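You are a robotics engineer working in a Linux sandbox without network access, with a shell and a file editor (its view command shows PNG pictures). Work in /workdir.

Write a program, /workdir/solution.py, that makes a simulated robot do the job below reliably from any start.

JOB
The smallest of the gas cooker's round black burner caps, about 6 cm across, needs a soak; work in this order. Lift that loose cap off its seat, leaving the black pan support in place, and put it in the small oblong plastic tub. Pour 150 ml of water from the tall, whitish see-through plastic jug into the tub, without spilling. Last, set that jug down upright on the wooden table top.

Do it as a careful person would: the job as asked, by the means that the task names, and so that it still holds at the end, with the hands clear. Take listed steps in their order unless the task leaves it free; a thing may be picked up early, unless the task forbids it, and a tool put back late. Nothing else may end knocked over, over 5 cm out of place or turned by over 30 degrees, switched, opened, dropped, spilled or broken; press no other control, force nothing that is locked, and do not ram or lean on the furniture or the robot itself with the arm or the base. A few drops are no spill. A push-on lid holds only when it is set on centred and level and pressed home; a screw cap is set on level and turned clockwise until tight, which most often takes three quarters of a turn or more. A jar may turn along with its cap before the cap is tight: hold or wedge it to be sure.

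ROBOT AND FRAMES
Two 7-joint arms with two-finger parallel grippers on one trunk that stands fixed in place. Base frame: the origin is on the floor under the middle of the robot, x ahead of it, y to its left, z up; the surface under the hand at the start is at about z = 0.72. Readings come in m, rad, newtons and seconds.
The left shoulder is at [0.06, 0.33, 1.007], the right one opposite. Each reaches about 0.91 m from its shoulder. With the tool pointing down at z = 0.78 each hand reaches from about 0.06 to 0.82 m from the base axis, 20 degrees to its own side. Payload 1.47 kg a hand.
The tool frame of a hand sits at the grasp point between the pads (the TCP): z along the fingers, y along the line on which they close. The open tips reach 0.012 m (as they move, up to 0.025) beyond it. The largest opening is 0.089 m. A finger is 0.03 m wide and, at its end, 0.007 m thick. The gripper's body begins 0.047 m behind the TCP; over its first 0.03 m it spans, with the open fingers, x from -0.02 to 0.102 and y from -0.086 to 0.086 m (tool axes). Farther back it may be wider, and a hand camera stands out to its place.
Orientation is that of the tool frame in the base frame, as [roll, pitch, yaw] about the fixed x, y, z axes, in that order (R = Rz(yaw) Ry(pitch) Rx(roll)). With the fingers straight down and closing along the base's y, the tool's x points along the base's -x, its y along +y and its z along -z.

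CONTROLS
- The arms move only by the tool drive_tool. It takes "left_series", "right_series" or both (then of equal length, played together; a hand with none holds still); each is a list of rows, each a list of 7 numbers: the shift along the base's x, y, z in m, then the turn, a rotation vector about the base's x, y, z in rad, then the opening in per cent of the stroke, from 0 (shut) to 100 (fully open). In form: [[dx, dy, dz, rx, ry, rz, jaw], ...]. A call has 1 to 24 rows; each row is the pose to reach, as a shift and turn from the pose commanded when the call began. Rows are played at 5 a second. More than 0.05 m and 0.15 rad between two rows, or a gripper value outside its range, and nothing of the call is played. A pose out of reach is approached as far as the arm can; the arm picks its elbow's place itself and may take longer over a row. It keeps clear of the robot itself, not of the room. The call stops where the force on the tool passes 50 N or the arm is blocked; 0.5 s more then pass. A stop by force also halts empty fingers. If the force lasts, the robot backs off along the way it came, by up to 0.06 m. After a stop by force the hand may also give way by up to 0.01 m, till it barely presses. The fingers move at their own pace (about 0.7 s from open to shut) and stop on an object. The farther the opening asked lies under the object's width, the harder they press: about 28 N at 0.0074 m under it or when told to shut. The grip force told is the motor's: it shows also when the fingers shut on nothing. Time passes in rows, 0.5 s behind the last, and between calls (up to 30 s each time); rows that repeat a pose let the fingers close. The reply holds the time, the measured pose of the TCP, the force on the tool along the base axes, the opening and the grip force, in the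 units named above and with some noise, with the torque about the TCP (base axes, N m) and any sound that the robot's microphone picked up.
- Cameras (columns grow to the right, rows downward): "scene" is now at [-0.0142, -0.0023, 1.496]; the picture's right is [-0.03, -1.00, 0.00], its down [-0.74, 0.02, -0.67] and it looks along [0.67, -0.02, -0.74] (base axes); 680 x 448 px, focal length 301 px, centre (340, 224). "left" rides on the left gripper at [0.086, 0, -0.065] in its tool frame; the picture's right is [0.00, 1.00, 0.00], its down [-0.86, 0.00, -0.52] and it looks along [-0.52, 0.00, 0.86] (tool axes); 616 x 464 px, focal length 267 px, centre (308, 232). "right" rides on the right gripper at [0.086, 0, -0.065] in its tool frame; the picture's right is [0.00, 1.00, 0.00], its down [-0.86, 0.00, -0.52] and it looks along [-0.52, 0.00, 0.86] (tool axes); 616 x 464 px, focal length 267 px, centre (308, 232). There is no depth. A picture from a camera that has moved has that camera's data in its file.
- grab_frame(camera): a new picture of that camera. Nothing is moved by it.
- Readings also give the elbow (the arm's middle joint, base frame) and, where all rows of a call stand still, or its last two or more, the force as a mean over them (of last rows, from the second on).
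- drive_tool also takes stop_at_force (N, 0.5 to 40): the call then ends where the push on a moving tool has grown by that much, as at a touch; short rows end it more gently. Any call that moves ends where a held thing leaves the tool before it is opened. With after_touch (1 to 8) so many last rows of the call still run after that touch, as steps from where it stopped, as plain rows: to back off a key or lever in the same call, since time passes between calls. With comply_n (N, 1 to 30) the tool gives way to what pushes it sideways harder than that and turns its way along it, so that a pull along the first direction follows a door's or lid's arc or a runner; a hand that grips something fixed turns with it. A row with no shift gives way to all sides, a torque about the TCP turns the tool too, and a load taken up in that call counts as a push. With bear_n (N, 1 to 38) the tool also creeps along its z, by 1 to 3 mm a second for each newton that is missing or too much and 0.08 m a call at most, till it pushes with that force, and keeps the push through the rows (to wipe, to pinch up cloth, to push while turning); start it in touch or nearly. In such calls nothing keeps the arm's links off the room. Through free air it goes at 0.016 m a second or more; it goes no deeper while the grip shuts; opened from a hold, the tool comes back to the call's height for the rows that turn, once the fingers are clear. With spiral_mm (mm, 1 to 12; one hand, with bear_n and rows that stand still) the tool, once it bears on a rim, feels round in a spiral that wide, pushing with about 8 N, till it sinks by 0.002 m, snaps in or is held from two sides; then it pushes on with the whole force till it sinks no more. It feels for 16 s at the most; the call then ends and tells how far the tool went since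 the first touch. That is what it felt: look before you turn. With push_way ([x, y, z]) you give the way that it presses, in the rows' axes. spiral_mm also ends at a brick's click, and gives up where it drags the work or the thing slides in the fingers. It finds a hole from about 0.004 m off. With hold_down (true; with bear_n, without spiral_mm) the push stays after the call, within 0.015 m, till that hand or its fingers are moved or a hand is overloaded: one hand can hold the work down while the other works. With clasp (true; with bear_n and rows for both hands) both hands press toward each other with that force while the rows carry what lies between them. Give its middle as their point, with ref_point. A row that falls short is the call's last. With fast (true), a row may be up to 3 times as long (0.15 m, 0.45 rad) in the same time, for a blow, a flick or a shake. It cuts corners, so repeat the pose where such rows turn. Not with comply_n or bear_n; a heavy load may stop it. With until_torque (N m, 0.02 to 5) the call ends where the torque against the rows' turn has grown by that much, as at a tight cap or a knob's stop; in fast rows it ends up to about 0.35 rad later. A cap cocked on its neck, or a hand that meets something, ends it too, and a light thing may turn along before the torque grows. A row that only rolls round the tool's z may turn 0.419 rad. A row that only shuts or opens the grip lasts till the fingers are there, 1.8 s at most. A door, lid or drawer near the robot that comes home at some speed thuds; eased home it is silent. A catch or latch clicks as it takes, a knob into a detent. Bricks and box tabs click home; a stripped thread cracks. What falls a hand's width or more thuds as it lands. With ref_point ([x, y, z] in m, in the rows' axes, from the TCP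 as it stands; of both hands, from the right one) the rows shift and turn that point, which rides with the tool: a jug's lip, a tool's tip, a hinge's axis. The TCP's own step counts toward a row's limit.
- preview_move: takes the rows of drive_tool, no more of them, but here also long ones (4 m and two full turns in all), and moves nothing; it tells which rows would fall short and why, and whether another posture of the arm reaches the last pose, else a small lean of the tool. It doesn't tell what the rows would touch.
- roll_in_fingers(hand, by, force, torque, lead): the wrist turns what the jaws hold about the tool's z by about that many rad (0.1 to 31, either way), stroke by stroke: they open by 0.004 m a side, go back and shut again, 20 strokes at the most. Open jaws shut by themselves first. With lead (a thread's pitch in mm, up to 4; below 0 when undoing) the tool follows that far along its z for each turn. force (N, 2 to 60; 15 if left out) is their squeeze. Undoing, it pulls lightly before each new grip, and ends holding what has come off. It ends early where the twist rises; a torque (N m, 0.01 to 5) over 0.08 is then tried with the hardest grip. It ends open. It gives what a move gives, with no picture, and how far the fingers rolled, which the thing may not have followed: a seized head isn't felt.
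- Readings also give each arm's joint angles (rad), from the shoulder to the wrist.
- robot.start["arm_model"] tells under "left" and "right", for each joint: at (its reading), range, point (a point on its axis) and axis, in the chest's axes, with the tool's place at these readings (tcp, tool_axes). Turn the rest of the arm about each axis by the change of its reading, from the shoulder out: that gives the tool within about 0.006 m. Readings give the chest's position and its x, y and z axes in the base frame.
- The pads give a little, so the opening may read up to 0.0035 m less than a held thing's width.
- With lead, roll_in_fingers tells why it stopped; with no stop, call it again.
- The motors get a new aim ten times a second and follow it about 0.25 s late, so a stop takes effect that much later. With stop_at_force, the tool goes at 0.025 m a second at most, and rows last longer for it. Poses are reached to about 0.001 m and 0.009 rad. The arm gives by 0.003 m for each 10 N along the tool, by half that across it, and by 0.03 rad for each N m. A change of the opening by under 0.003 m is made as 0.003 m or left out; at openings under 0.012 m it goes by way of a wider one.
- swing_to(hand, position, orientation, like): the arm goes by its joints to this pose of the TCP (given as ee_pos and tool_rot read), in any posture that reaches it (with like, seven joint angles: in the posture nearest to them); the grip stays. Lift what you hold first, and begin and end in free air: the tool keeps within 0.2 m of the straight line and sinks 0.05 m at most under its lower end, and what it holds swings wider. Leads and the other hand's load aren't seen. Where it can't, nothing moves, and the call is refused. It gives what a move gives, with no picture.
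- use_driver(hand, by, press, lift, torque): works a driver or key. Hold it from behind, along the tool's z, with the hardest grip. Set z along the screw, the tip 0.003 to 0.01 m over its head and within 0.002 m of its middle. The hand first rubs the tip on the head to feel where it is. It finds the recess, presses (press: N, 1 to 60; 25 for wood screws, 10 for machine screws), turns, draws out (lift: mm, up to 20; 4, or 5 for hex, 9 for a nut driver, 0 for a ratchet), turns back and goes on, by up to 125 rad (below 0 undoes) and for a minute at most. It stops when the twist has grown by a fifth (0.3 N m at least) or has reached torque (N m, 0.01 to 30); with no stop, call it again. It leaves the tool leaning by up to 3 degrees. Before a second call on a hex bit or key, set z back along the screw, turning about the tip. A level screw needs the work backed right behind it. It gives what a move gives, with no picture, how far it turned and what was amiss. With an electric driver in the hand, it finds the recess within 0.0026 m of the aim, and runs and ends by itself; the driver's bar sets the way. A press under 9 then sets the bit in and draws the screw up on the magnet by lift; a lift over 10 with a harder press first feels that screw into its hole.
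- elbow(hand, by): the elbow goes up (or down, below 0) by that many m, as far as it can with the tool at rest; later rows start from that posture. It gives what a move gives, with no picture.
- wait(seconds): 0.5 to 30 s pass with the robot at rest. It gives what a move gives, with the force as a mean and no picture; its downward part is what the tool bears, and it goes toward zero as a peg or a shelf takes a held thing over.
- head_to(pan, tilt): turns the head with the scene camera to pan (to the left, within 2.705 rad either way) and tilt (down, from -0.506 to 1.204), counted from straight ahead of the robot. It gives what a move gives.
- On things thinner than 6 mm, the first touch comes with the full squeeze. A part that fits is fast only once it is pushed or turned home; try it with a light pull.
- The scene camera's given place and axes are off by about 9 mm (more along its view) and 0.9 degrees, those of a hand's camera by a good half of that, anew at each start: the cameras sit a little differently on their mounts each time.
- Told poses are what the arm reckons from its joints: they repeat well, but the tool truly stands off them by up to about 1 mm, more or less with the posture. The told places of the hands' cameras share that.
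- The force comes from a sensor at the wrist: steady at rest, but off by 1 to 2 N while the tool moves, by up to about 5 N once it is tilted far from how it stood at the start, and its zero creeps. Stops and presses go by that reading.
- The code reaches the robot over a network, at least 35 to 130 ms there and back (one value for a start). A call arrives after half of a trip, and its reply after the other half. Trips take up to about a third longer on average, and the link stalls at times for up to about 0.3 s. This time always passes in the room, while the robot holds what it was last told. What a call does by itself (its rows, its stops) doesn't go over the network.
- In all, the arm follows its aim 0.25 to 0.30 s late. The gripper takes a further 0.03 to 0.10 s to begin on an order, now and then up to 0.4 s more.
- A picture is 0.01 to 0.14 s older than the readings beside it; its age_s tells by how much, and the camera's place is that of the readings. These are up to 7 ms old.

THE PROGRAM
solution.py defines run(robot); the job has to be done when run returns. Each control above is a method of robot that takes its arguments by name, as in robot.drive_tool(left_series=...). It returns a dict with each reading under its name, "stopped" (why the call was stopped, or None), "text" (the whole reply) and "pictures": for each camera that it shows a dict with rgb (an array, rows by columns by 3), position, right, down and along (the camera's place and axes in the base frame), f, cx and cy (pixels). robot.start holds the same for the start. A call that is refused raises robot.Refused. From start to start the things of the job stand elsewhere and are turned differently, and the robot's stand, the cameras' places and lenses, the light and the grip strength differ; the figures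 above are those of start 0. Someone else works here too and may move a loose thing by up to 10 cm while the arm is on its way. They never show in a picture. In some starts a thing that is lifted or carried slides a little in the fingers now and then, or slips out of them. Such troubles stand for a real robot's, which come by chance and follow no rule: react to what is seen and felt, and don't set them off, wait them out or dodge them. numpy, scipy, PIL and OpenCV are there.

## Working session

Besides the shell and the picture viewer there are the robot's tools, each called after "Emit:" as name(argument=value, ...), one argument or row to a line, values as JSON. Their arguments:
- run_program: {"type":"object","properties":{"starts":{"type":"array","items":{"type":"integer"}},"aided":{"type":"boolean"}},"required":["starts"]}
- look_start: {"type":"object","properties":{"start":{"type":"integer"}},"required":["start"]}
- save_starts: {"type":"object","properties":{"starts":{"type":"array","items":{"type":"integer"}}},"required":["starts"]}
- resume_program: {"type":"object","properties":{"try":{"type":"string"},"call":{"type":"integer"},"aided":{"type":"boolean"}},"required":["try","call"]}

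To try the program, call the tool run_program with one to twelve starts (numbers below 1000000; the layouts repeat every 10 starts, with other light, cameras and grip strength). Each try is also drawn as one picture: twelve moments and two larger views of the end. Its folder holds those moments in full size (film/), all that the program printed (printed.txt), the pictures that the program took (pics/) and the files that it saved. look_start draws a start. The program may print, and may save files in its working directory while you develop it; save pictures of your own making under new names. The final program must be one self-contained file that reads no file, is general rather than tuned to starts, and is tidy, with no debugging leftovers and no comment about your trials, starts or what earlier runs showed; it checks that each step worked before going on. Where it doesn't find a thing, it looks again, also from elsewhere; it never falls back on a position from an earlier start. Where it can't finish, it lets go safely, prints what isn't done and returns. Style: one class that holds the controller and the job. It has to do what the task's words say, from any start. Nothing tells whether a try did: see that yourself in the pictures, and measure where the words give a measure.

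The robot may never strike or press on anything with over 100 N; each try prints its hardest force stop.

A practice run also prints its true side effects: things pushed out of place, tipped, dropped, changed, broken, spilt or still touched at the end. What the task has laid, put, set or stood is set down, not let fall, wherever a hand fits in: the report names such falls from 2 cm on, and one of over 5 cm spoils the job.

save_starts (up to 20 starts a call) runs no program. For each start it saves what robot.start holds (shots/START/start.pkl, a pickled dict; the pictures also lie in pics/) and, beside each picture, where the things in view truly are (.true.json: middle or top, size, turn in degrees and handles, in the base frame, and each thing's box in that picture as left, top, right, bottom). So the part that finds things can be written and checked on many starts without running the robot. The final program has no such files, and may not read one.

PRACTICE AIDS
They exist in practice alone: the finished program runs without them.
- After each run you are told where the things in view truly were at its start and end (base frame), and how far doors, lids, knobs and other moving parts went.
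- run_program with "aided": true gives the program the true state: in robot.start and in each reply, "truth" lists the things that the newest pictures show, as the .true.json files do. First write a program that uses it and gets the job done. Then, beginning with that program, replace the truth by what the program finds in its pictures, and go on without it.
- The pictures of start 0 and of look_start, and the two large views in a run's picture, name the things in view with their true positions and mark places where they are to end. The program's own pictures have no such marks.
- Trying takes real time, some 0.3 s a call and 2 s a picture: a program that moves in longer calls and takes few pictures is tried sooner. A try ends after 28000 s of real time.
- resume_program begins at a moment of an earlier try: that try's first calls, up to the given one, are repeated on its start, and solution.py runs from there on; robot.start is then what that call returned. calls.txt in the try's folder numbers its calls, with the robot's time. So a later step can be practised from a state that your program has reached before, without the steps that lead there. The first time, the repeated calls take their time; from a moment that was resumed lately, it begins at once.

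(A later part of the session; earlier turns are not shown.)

Emit:
run_program(
  starts=[2,3,4,5,6,7,8,9],
  aided=true,
)

```text
start 2: the program ran to its end; ended at 152 s after 128 calls; force stops 0; side effects: none; picture: runs/009_start2/film.png
truly, at the start (base frame, m): small burner cap middle [0.701, -0.012, 0.83], turned 180.0 degrees; clear plastic tub middle [0.447, 0.44, 0.741], turned -34.0 degrees; plastic jug middle [0.62, 0.127, 0.937], turned -4.0 degrees; back right ring knob middle [0.567, 0.05, 0.767], turned to 0.0 degrees (shut 0.0, open 160.0); front right ring knob middle [0.567, -0.06, 0.767], turned to 0.0 degrees (shut 0.0, open 160.0); back left ring knob middle [0.567, 0.185, 0.767], turned to 0.0 degrees (shut 0.0, open 160.0); large burner cap middle [0.708, 0.251, 0.83], turned 180.0 degrees; front left ring knob middle [0.567, 0.295, 0.767], turned to 0.0 degrees (shut 0.0, open 160.0)
truly, at the end (base frame, m): small burner cap middle [0.316, 0.061, 0.725], turned 125.0 degrees; clear plastic tub middle [0.447, 0.44, 0.741], turned -34.0 degrees; plastic jug middle [0.62, 0.127, 0.937], turned -4.0 degrees; oven mitt middle [0.655, -0.577, 0.954]; front left ring knob middle [0.567, 0.295, 0.767], turned to 0.0 degrees (shut 0.0, open 160.0); bowl of boiled managu middle [0.655, 0.55, 0.76], turned 180.0 degrees; milk jug middle [0.565, 0.735, 0.77], turned -80.0 degrees; right table drawer middle [0.434, 0.58, 0.616], slid to -0.0 (shut 0.0, open 0.32); back left ring knob middle [0.567, 0.185, 0.767], turned to 0.0 degrees (shut 0.0, open 160.0); front right ring knob middle [0.567, -0.06, 0.767], turned to 0.0 degrees (shut 0.0, open 160.0)
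truly, parts that move: back right ring knob turns from 0 (shut) to 160 (open) degrees: 0 at the start, 0 to 0 on the way, 0 at the end; front right ring knob turns from 0 (shut) to 160 (open) degrees: 0 at the start, 0 to 0 on the way, 0 at the end; back left ring knob turns from 0 (shut) to 160 (open) degrees: 0 at the start, 0 to 0 on the way, 0 at the end; front left ring knob turns from 0 (shut) to 160 (open) degrees: 0 at the start, 0 to 0 on the way, 0 at the end; right table drawer slides from 0 (shut) to 320 (open) mm: -0 at the start, -0 to -0 on the way, -0 at the end
1.35  1.36]
[ 129.6] ! deliver_cap RuntimeError('the scene camera does not show the tub') L[ 0.74 -0.28  0.21  2.87  0.1   0.55 -0.2 ] R[-0.31 -0.62  0.16  2.41  0.1   1.35  1.36]
[ 129.6] ! cap_into_tub RuntimeError('the scene camera does not show the tub') L[ 0.74 -0.28  0.21  2.87  0.1   0.55 -0.2 ] R[-0.31 -0.62  0.16  2.41  0.1   1.35  1.36]
Trouble in putting the cap in the tub: the scene camera does not show the tub
[ 135.5] ! find_tub RuntimeError('the scene camera does not show the tub') L[ 0.74 -0.28  0.21  2.87  0.1   0.55 -0.2 ] R[-0.31 -0.62  0.16  2.41  0.1   1.35  1.36]
[ 135.5] ! deliver_cap RuntimeError('the scene camera does not show the tub') L[ 0.74 -0.28  0.21  2.87  0.1   0.55 -0.2 ] R[-0.31 -0.62  0.16  2.41  0.1   1.35  1.36]
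[ 135.5] ! cap_into_tub RuntimeError('the scene camera does not show the tub') L[ 0.74 -0.28  0.21  2.87  0.1   0.55 -0.2 ] R[-0.31 -0.62  0.16  2.41  0.1   1.35  1.36]
Trouble in putting the cap in the tub: the scene camera does not show the tub
[ 141.6] ! find_tub RuntimeError('the scene camera does not show the tub') L[ 0.74 -0.28  0.21  2.87  0.1   0.55 -0.2 ] R[-0.31 -0.62  0.16  2.4   0.1   1.35  1.36]
[ 141.6] ! deliver_cap RuntimeError('the scene camera does not show the tub') L[ 0.74 -0.28  0.21  2.87  0.1   0.55 -0.2 ] R[-0.31 -0.62  0.16  2.4   0.1   1.35  1.36]
[ 141.6] ! cap_into_tub RuntimeError('the scene camera does not show the tub') L[ 0.74 -0.28  0.21  2.87  0.1   0.55 -0.2 ] R[-0.31 -0.62  0.16  2.4   0.1   1.35  1.36]
Trouble in putting the cap in the tub: the scene camera does not show the tub
[ 143.3] STOPPED 125 drive_tool stopped in row 6 (left hand): the held thing left the tool; the commanded pose is now the measured one [-0.1, -0.1, 0.4] [0.1, 0.0, -0.5]
[ 145.2] ! bring_cap RuntimeError('the left arm was stopped: stopped in row 6 (left hand): the held thing left the tool; the commanded pose is now the measured one') L[ 0.61 -0.05  0.16  2.37  0.02  0.82 -0.12] R[-0.31 -0.62  0.16
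[ 145.2] ! put_cap_down RuntimeError('the left arm was stopped: stopped in row 6 (left hand): the held thing left the tool; the commanded pose is now the measured one') L[ 0.61 -0.05  0.16  2.37  0.02  0.82 -0.12] R[-0.31 -0.62  0
Trouble in letting go: the left arm was stopped: stopped in row 6 (left hand): the held thing left the tool; the commanded pose is now the measured one
Not done: putting the cap in the tub; pouring 150 ml into the tub; standing the jug on the table.
[ 152.4] END real 246 s cpu 10

start 3: the program ran to its end; ended at 96 s after 105 calls; force stops 0; side effects: burner cap front right on the floor; picture: runs/009_start3/film.png
truly, at the start (base frame, m): small burner cap middle [0.701, -0.062, 0.83], turned 180.0 degrees; clear plastic tub middle [0.366, 0.089, 0.741], turned -56.0 degrees; plastic jug middle [0.62, 0.077, 0.937], turned -4.0 degrees; front right ring knob middle [0.567, -0.11, 0.767], turned to 0.0 degrees (shut 0.0, open 160.0); back right ring knob middle [0.567, 0.0, 0.767], turned to 0.0 degrees (shut 0.0, open 160.0); back left ring knob middle [0.567, 0.135, 0.767], turned to 0.0 degrees (shut 0.0, open 160.0); front left ring knob middle [0.567, 0.245, 0.767], turned to 0.0 degrees (shut 0.0, open 160.0)
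truly, at the end (base frame, m): small burner cap middle [0.611, -0.419, 0.005], turned -99.0 degrees; clear plastic tub middle [0.366, 0.089, 0.741], turned -56.0 degrees; plastic jug middle [0.62, 0.077, 0.937], turned -4.0 degrees; milk jug middle [0.565, 0.685, 0.77], turned -80.0 degrees; bowl of boiled managu middle [0.655, 0.5, 0.76], turned 180.0 degrees; oven mitt middle [0.655, -0.627, 0.954]; front left ring knob middle [0.567, 0.245, 0.767], turned to 0.0 degrees (shut 0.0, open 160.0); front right ring knob middle [0.567, -0.11, 0.767], turned to 0.0 degrees (shut 0.0, open 160.0); right table drawer middle [0.434, 0.53, 0.616], slid to -0.0 (shut 0.0, open 0.32)
truly, parts that move: front right ring knob turns from 0 (shut) to 160 (open) degrees: 0 at the start, 0 to 0 on the way, 0 at the end; back right ring knob turns from 0 (shut) to 160 (open) degrees: 0 at the start, 0 to 0 on the way, 0 at the end; back left ring knob turns from 0 (shut) to 160 (open) degrees: 0 at the start, 0 to 0 on the way, 0 at the end; front left ring knob turns from 0 (shut) to 160 (open) degrees: 0 at the start, 0 to 0 on the way, 0 at the end; right table drawer slides from 0 (shut) to 320 (open) mm: -0 at the start, -0 to -0 on the way, -0 at the end
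 the scene camera does not show the jug
[  74.0] ! clear_jug_from RuntimeError('the scene camera does not show the jug') L[ 0.95 -1.13 -1.67  2.05  0.35  1.58 -1.7 ] R[ 0.44  0.28  0.52  2.   -0.17  0.92 -1.12]
[  74.0] ! bring_cap RuntimeError('the scene camera does not show the jug') L[ 0.95 -1.13 -1.67  2.05  0.35  1.58 -1.7 ] R[ 0.44  0.28  0.52  2.   -0.17  0.92 -1.12]
[  74.0] ! put_cap_down RuntimeError('the scene camera does not show the jug') L[ 0.95 -1.13 -1.67  2.05  0.35  1.58 -1.7 ] R[ 0.44  0.28  0.52  2.   -0.17  0.92 -1.12]
Trouble in letting go: the scene camera does not show the jug
[  79.0] ! clear_jug_from RuntimeError('the scene camera does not show the jug') L[ 0.95 -1.13 -1.67  2.05  0.35  1.58 -1.7 ] R[ 0.44  0.28  0.52  2.   -0.17  0.92 -1.12]
[  79.0] ! bring_cap RuntimeError('the scene camera does not show the jug') L[ 0.95 -1.13 -1.67  2.05  0.35  1.58 -1.7 ] R[ 0.44  0.28  0.52  2.   -0.17  0.92 -1.12]
[  79.0] ! put_cap_down RuntimeError('the scene camera does not show the jug') L[ 0.95 -1.13 -1.67  2.05  0.35  1.58 -1.7 ] R[ 0.44  0.28  0.52  2.   -0.17  0.92 -1.12]
Trouble in letting go: the scene camera does not show the jug
[  83.9] ! clear_jug_from RuntimeError('the scene camera does not show the jug') L[ 0.95 -1.13 -1.67  2.05  0.35  1.58 -1.7 ] R[ 0.44  0.28  0.52  2.   -0.17  0.92 -1.12]
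[  83.9] ! bring_cap RuntimeError('the scene camera does not show the jug') L[ 0.95 -1.13 -1.67  2.05  0.35  1.58 -1.7 ] R[ 0.44  0.28  0.52  2.   -0.17  0.92 -1.12]
[  83.9] ! put_cap_down RuntimeError('the scene camera does not show the jug') L[ 0.95 -1.13 -1.67  2.05  0.35  1.58 -1.7 ] R[ 0.44  0.28  0.52  2.   -0.17  0.92 -1.12]
Trouble in letting go: the scene camera does not show the jug
[  83.9] STOPPED 102 drive_tool stopped in row 13 (right hand): the held thing left the tool; the commanded pose is now the measured one [0.1, -0.5, -0.1] [0.1, -0.2, 0.1]
[  83.9] SOUND 102 ['heard: thud']
[  87.2] ! park RuntimeError('the right arm was stopped: stopped in row 13 (right hand): the held thing left the tool; the commanded pose is now the measured one') L[ 0.95 -1.13 -1.67  2.05  0.35  1.58 -1.7 ] R[ 0.08 -0.61 -0.01  
Trouble in letting go: the right arm was stopped: stopped in row 13 (right hand): the held thing left the tool; the commanded pose is now the measured one
[  87.2] SOUND 103 ['heard: thud']
Not done: putting the cap in the tub; pouring 150 ml into the tub; standing the jug on the table.
[  95.5] END real 175 s cpu 6

start 4: the program ran to its end; ended at 153 s after 116 calls; force stops 0; side effects: none; picture: runs/009_start4/film.png
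truly, at the start (base frame, m): small burner cap middle [0.701, -0.062, 0.83], turned 180.0 degrees; clear plastic tub middle [0.468, 0.169, 0.741], turned 161.0 degrees; plastic jug middle [0.62, 0.077, 0.937], turned -4.0 degrees; oven mitt middle [0.655, -0.627, 0.954]; front left ring knob middle [0.567, 0.245, 0.767], turned to 0.0 degrees (shut 0.0, open 160.0); purple basin middle [0.724, -0.803, 0.993], turned 180.0 degrees; back left ring knob middle [0.567, 0.135, 0.767], turned to 0.0 degrees (shut 0.0, open 160.0)
truly, at the end (base frame, m): clear plastic tub middle [0.468, 0.169, 0.741], turned 161.0 degrees; plastic jug middle [0.358, 0.012, 0.826], turned -40.0 degrees; milk jug middle [0.565, 0.685, 0.77], turned -80.0 degrees; bowl of boiled managu middle [0.655, 0.5, 0.76], turned 180.0 degrees; oven mitt middle [0.655, -0.627, 0.954]; front left ring knob middle [0.567, 0.245, 0.767], turned to 0.0 degrees (shut 0.0, open 160.0); front right ring knob middle [0.567, -0.11, 0.767], turned to 0.0 degrees (shut 0.0, open 160.0); right table drawer middle [0.434, 0.53, 0.616], slid to -0.0 (shut 0.0, open 0.32)
truly, parts that move: front left ring knob turns from 0 (shut) to 160 (open) degrees: 0 at the start, 0 to 0 on the way, 0 at the end; back left ring knob turns from 0 (shut) to 160 (open) degrees: 0 at the start, 0 to 0 on the way, 0 at the end; right table drawer slides from 0 (shut) to 320 (open) mm: -0 at the start, -0 to -0 on the way, -0 at the end; front right ring knob turns from 0 (shut) to 160 (open) degrees: 0 at the start, 0 to 0 on the way, 0 at the end; back right ring knob turns from 0 (shut) to 160 (open) degrees: 0 at the start, 0 to 0 on the way, 0 at the end
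[  51.4] < take_jug  END volume 341.81957186544344 opening 0.0155
[  85.8] < take_jug  END volume 341.81957186544344 opening 0.0155
[  95.6] < read_water  volume 309.5 tare 103.4 poured 0.0 crest 0.00
[ 111.1] < read_water  volume 180.0 tare 125.8 poured 129.4 crest -0.01
[ 123.4] < read_water  volume 162.3 tare 126.2 poured 147.2 crest 0.03
[ 144.3] END set-down weight 314.0 volume 162.3
Done: the cap soaks in 147 ml and the jug stands on the table.
[ 152.5] END real 444 s cpu 4

start 5: the program ran to its end; ended at 147 s after 122 calls; force stops 0; side effects: none; picture: runs/009_start5/film.png
truly, at the start (base frame, m): small burner cap middle [0.701, -0.062, 0.83], turned 180.0 degrees; clear plastic tub middle [0.273, -0.133, 0.741], turned -26.0 degrees; plastic jug middle [0.62, 0.077, 0.937], turned -4.0 degrees; back left ring knob middle [0.567, 0.135, 0.767], turned to 0.0 degrees (shut 0.0, open 160.0); back right ring knob middle [0.567, 0.0, 0.767], turned to 0.0 degrees (shut 0.0, open 160.0); front left ring knob middle [0.567, 0.245, 0.767], turned to 0.0 degrees (shut 0.0, open 160.0); front right ring knob middle [0.567, -0.11, 0.767], turned to 0.0 degrees (shut 0.0, open 160.0); large burner cap middle [0.708, 0.201, 0.83], turned 180.0 degrees
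truly, at the end (base frame, m): clear plastic tub middle [0.274, -0.133, 0.741], turned -26.0 degrees; plastic jug middle [0.423, 0.127, 0.826], turned -20.0 degrees; milk jug middle [0.565, 0.685, 0.77], turned -80.0 degrees; bowl of boiled managu middle [0.655, 0.5, 0.76], turned 180.0 degrees; oven mitt middle [0.655, -0.627, 0.954]; front left ring knob middle [0.567, 0.245, 0.767], turned to 0.0 degrees (shut 0.0, open 160.0); front right ring knob middle [0.567, -0.11, 0.767], turned to 0.0 degrees (shut 0.0, open 160.0); right table drawer middle [0.434, 0.53, 0.616], slid to -0.0 (shut 0.0, open 0.32)
truly, parts that move: back left ring knob turns from 0 (shut) to 160 (open) degrees: 0 at the start, 0 to 0 on the way, 0 at the end; back right ring knob turns from 0 (shut) to 160 (open) degrees: 0 at the start, 0 to 0 on the way, 0 at the end; front left ring knob turns from 0 (shut) to 160 (open) degrees: 0 at the start, 0 to 0 on the way, 0 at the end; front right ring knob turns from 0 (shut) to 160 (open) degrees: 0 at the start, 0 to 0 on the way, 0 at the end; right table drawer slides from 0 (shut) to 320 (open) mm: -0 at the start, -0 to -0 on the way, -0 at the end
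[  72.1] < take_jug  END volume 324.49031600407744 opening 0.0155
[  82.0] < read_water  volume 359.6 tare 172.5 poured 0.0 crest 0.00
[  97.3] < read_water  volume 231.5 tare 148.8 poured 128.1 crest -0.01
[ 108.9] < read_water  volume 214.6 tare 172.8 poured 145.0 crest 0.06
[ 119.2] < read_water  volume 211.6 tare 156.4 poured 148.0 crest 0.02
[ 139.6] END set-down weight 382.8 volume 211.6
Done: the cap soaks in 148 ml and the jug stands on the table.
[ 147.1] END real 529 s cpu 5

start 6: the program ran to its end; ended at 163 s after 115 calls; force stops 0; side effects: none; picture: runs/009_start6/film.png
truly, at the start (base frame, m): small burner cap middle [0.751, -0.062, 0.83], turned 180.0 degrees; clear plastic tub middle [0.494, 0.083, 0.741], turned 45.0 degrees; plastic jug middle [0.67, 0.077, 0.937], turned -4.0 degrees; front right ring knob middle [0.617, -0.11, 0.767], turned to 0.0 degrees (shut 0.0, open 160.0)
truly, at the end (base frame, m): clear plastic tub middle [0.495, 0.083, 0.741], turned 45.0 degrees; plastic jug middle [0.331, 0.211, 0.826], turned -40.0 degrees; milk jug middle [0.615, 0.685, 0.77], turned -80.0 degrees; bowl of boiled managu middle [0.705, 0.5, 0.76], turned 180.0 degrees; right table drawer middle [0.484, 0.53, 0.616], slid to -0.0 (shut 0.0, open 0.32); front left ring knob middle [0.617, 0.245, 0.767], turned to 0.0 degrees (shut 0.0, open 160.0); oven mitt middle [0.705, -0.627, 0.954]; front right ring knob middle [0.617, -0.11, 0.767], turned to 0.0 degrees (shut 0.0, open 160.0)
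truly, parts that move: front right ring knob turns from 0 (shut) to 160 (open) degrees: 0 at the start, 0 to 0 on the way, 0 at the end; front left ring knob turns from 0 (shut) to 160 (open) degrees: 0 at the start, 0 to 0 on the way, 0 at the end; right table drawer slides from 0 (shut) to 320 (open) mm: -0 at the start, -0 to -0 on the way, -0 at the end; back right ring knob turns from 0 (shut) to 160 (open) degrees: 0 at the start, 0 to 0 on the way, 0 at the end; back left ring knob turns from 0 (shut) to 160 (open) degrees: 0 at the start, 0 to 0 on the way, 0 at the end
[  58.1] < take_jug  END volume 347.9357798165138 opening 0.0155
[  92.8] < take_jug  END volume 347.9357798165138 opening 0.0161
[ 103.0] < read_water  volume 340.5 tare 140.7 poured 0.0 crest 0.00
[ 121.4] < read_water  volume 204.7 tare 137.8 poured 135.8 crest 0.10
[ 134.8] < read_water  volume 188.9 tare 138.3 poured 151.6 crest 0.01
[ 155.5] END set-down weight 332.8 volume 188.9
Done: the cap soaks in 152 ml and the jug stands on the table.
[ 163.0] END real 461 s cpu 4

start 7: the program ran to its end; ended at 153 s after 115 calls; force stops 0; side effects: none; picture: runs/009_start7/film.png
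truly, at the start (base frame, m): small burner cap middle [0.701, -0.112, 0.83], turned 180.0 degrees; clear plastic tub middle [0.477, 0.024, 0.741], turned -122.0 degrees; plastic jug middle [0.62, 0.027, 0.937], turned -4.0 degrees; front left ring knob middle [0.567, 0.195, 0.767], turned to 0.0 degrees (shut 0.0, open 160.0); back left ring knob middle [0.567, 0.085, 0.767], turned to 0.0 degrees (shut 0.0, open 160.0); large burner cap middle [0.708, 0.151, 0.83], turned 180.0 degrees; back right ring knob middle [0.567, -0.05, 0.767], turned to 0.0 degrees (shut 0.0, open 160.0)
truly, at the end (base frame, m): clear plastic tub middle [0.477, 0.024, 0.741], turned -122.0 degrees; plastic jug middle [0.387, 0.215, 0.826], turned -19.0 degrees; milk jug middle [0.565, 0.635, 0.77], turned -80.0 degrees; front right ring knob middle [0.567, -0.16, 0.767], turned to 0.0 degrees (shut 0.0, open 160.0); bowl of boiled managu middle [0.655, 0.45, 0.76], turned 180.0 degrees; right table drawer middle [0.434, 0.48, 0.616], slid to -0.0 (shut 0.0, open 0.32); oven mitt middle [0.655, -0.677, 0.954]; front left ring knob middle [0.567, 0.195, 0.767], turned to 0.0 degrees (shut 0.0, open 160.0); salt dish middle [0.685, 0.63, 0.743], turned 180.0 degrees
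truly, parts that move: front left ring knob turns from 0 (shut) to 160 (open) degrees: 0 at the start, 0 to 0 on the way, 0 at the end; back left ring knob turns from 0 (shut) to 160 (open) degrees: 0 at the start, 0 to 0 on the way, 0 at the end; back right ring knob turns from 0 (shut) to 160 (open) degrees: 0 at the start, 0 to 0 on the way, 0 at the end; right table drawer slides from 0 (shut) to 320 (open) mm: -0 at the start, -0 to -0 on the way, -0 at the end; front right ring knob turns from 0 (shut) to 160 (open) degrees: 0 at the start, 0 to 0 on the way, 0 at the end
[  55.0] < take_jug  END volume 421.33027522935777 opening 0.0155
[  82.8] < take_jug  END volume 421.33027522935777 opening 0.0155
[  93.5] < read_water  volume 417.3 tare 279.0 poured 0.0 crest 0.00
[ 110.5] < read_water  volume 282.3 tare 270.2 poured 134.9 crest -0.21
[ 123.9] < read_water  volume 262.0 tare 287.4 poured 155.3 crest -0.32
[ 145.2] END set-down weight 404.2 volume 262.0
Done: the cap soaks in 155 ml and the jug stands on the table.
[ 152.7] END real 476 s cpu 5

start 8: the program ran to its end; ended at 158 s after 130 calls; force stops 0; side effects: none; picture: runs/009_start8/film.png
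truly, at the start (base frame, m): small burner cap middle [0.701, -0.062, 0.83], turned 180.0 degrees; clear plastic tub middle [0.378, -0.048, 0.741], turned 116.0 degrees; plastic jug middle [0.62, 0.077, 0.937], turned -4.0 degrees; back left ring knob middle [0.567, 0.135, 0.767], turned to 0.0 degrees (shut 0.0, open 160.0); front left ring knob middle [0.567, 0.245, 0.767], turned to 0.0 degrees (shut 0.0, open 160.0); large burner cap middle [0.708, 0.201, 0.83], turned 180.0 degrees; back right ring knob middle [0.567, 0.0, 0.767], turned to 0.0 degrees (shut 0.0, open 160.0); front right ring knob middle [0.567, -0.11, 0.767], turned to 0.0 degrees (shut 0.0, open 160.0)
truly, at the end (base frame, m): clear plastic tub middle [0.378, -0.048, 0.741], turned 116.0 degrees; plastic jug middle [0.435, 0.139, 0.826], turned -19.0 degrees; milk jug middle [0.565, 0.685, 0.77], turned -80.0 degrees; bowl of boiled managu middle [0.655, 0.5, 0.76], turned 180.0 degrees; oven mitt middle [0.655, -0.627, 0.954]; front left ring knob middle [0.567, 0.245, 0.767], turned to 0.0 degrees (shut 0.0, open 160.0); front right ring knob middle [0.567, -0.11, 0.767], turned to 0.0 degrees (shut 0.0, open 160.0); right table drawer middle [0.434, 0.53, 0.616], slid to -0.0 (shut 0.0, open 0.32)
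truly, parts that move: back left ring knob turns from 0 (shut) to 160 (open) degrees: 0 at the start, 0 to 0 on the way, 0 at the end; front left ring knob turns from 0 (shut) to 160 (open) degrees: 0 at the start, 0 to 0 on the way, 0 at the end; back right ring knob turns from 0 (shut) to 160 (open) degrees: 0 at the start, 0 to 0 on the way, 0 at the end; front right ring knob turns from 0 (shut) to 160 (open) degrees: 0 at the start, 0 to 0 on the way, 0 at the end; right table drawer slides from 0 (shut) to 320 (open) mm: -0 at the start, -0 to -0 on the way, -0 at the end
[  74.2] < take_jug  END volume 369.34250764525984 opening 0.0155
[  83.7] < read_water  volume 359.5 tare -116.9 poured 0.0 crest 0.00
[ 100.3] < read_water  volume 228.2 tare -99.7 poured 131.3 crest -0.09
[ 110.6] < read_water  volume 220.5 tare -96.1 poured 139.0 crest -0.08
[ 120.7] < read_water  volume 215.7 tare -92.3 poured 143.8 crest -0.04
[ 131.1] < read_water  volume 211.2 tare -105.2 poured 148.3 crest -0.07
[ 151.3] END set-down weight 357.3 volume 211.2
Done: the cap soaks in 148 ml and the jug stands on the table.
[ 158.3] END real 535 s cpu 5

start 9: the program ran to its end; ended at 154 s after 116 calls; force stops 0; side effects: none; picture: runs/009_start9/film.png
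truly, at the start (base frame, m): small burner cap middle [0.701, -0.112, 0.83], turned 180.0 degrees; clear plastic tub middle [0.493, 0.039, 0.741], turned 177.0 degrees; plastic jug middle [0.62, 0.027, 0.937], turned -4.0 degrees; back left ring knob middle [0.567, 0.085, 0.767], turned to 0.0 degrees (shut 0.0, open 160.0); front left ring knob middle [0.567, 0.195, 0.767], turned to 0.0 degrees (shut 0.0, open 160.0); front right ring knob middle [0.567, -0.16, 0.767], turned to 0.0 degrees (shut 0.0, open 160.0); back right ring knob middle [0.567, -0.05, 0.767], turned to 0.0 degrees (shut 0.0, open 160.0); large burner cap middle [0.708, 0.151, 0.83], turned 180.0 degrees
truly, at the end (base frame, m): clear plastic tub middle [0.493, 0.039, 0.741], turned 177.0 degrees; plastic jug middle [0.372, 0.206, 0.826], turned -29.0 degrees; milk jug middle [0.565, 0.635, 0.77], turned -80.0 degrees; front right ring knob middle [0.567, -0.16, 0.767], turned to 0.0 degrees (shut 0.0, open 160.0); bowl of boiled managu middle [0.655, 0.45, 0.76], turned 180.0 degrees; right table drawer middle [0.434, 0.48, 0.616], slid to -0.0 (shut 0.0, open 0.32); oven mitt middle [0.655, -0.677, 0.954]; front left ring knob middle [0.567, 0.195, 0.767], turned to 0.0 degrees (shut 0.0, open 160.0); salt dish middle [0.685, 0.63, 0.743], turned 180.0 degrees
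truly, parts that move: back left ring knob turns from 0 (shut) to 160 (open) degrees: 0 at the start, 0 to 0 on the way, 0 at the end; front left ring knob turns from 0 (shut) to 160 (open) degrees: 0 at the start, 0 to 0 on the way, 0 at the end; front right ring knob turns from 0 (shut) to 160 (open) degrees: 0 at the start, 0 to 0 on the way, 0 at the end; back right ring knob turns from 0 (shut) to 160 (open) degrees: 0 at the start, 0 to 0 on the way, 0 at the end; right table drawer slides from 0 (shut) to 320 (open) mm: -0 at the start, -0 to -0 on the way, -0 at the end
[  55.2] < take_jug  END volume 400.9429153924566 opening 0.0155
[  88.2] < take_jug  END volume 400.9429153924566 opening 0.0155
[  98.6] < read_water  volume 406.7 tare 172.3 poured 0.0 crest 0.00
[ 114.1] < read_water  volume 287.4 tare 176.4 poured 119.3 crest 0.30
[ 127.0] < read_water  volume 260.5 tare 148.3 poured 146.2 crest 0.37
[ 146.6] END set-down weight 425.6 volume 260.5
Done: the cap soaks in 146 ml and the jug stands on the table.
[ 153.5] END real 485 s cpu 5
```

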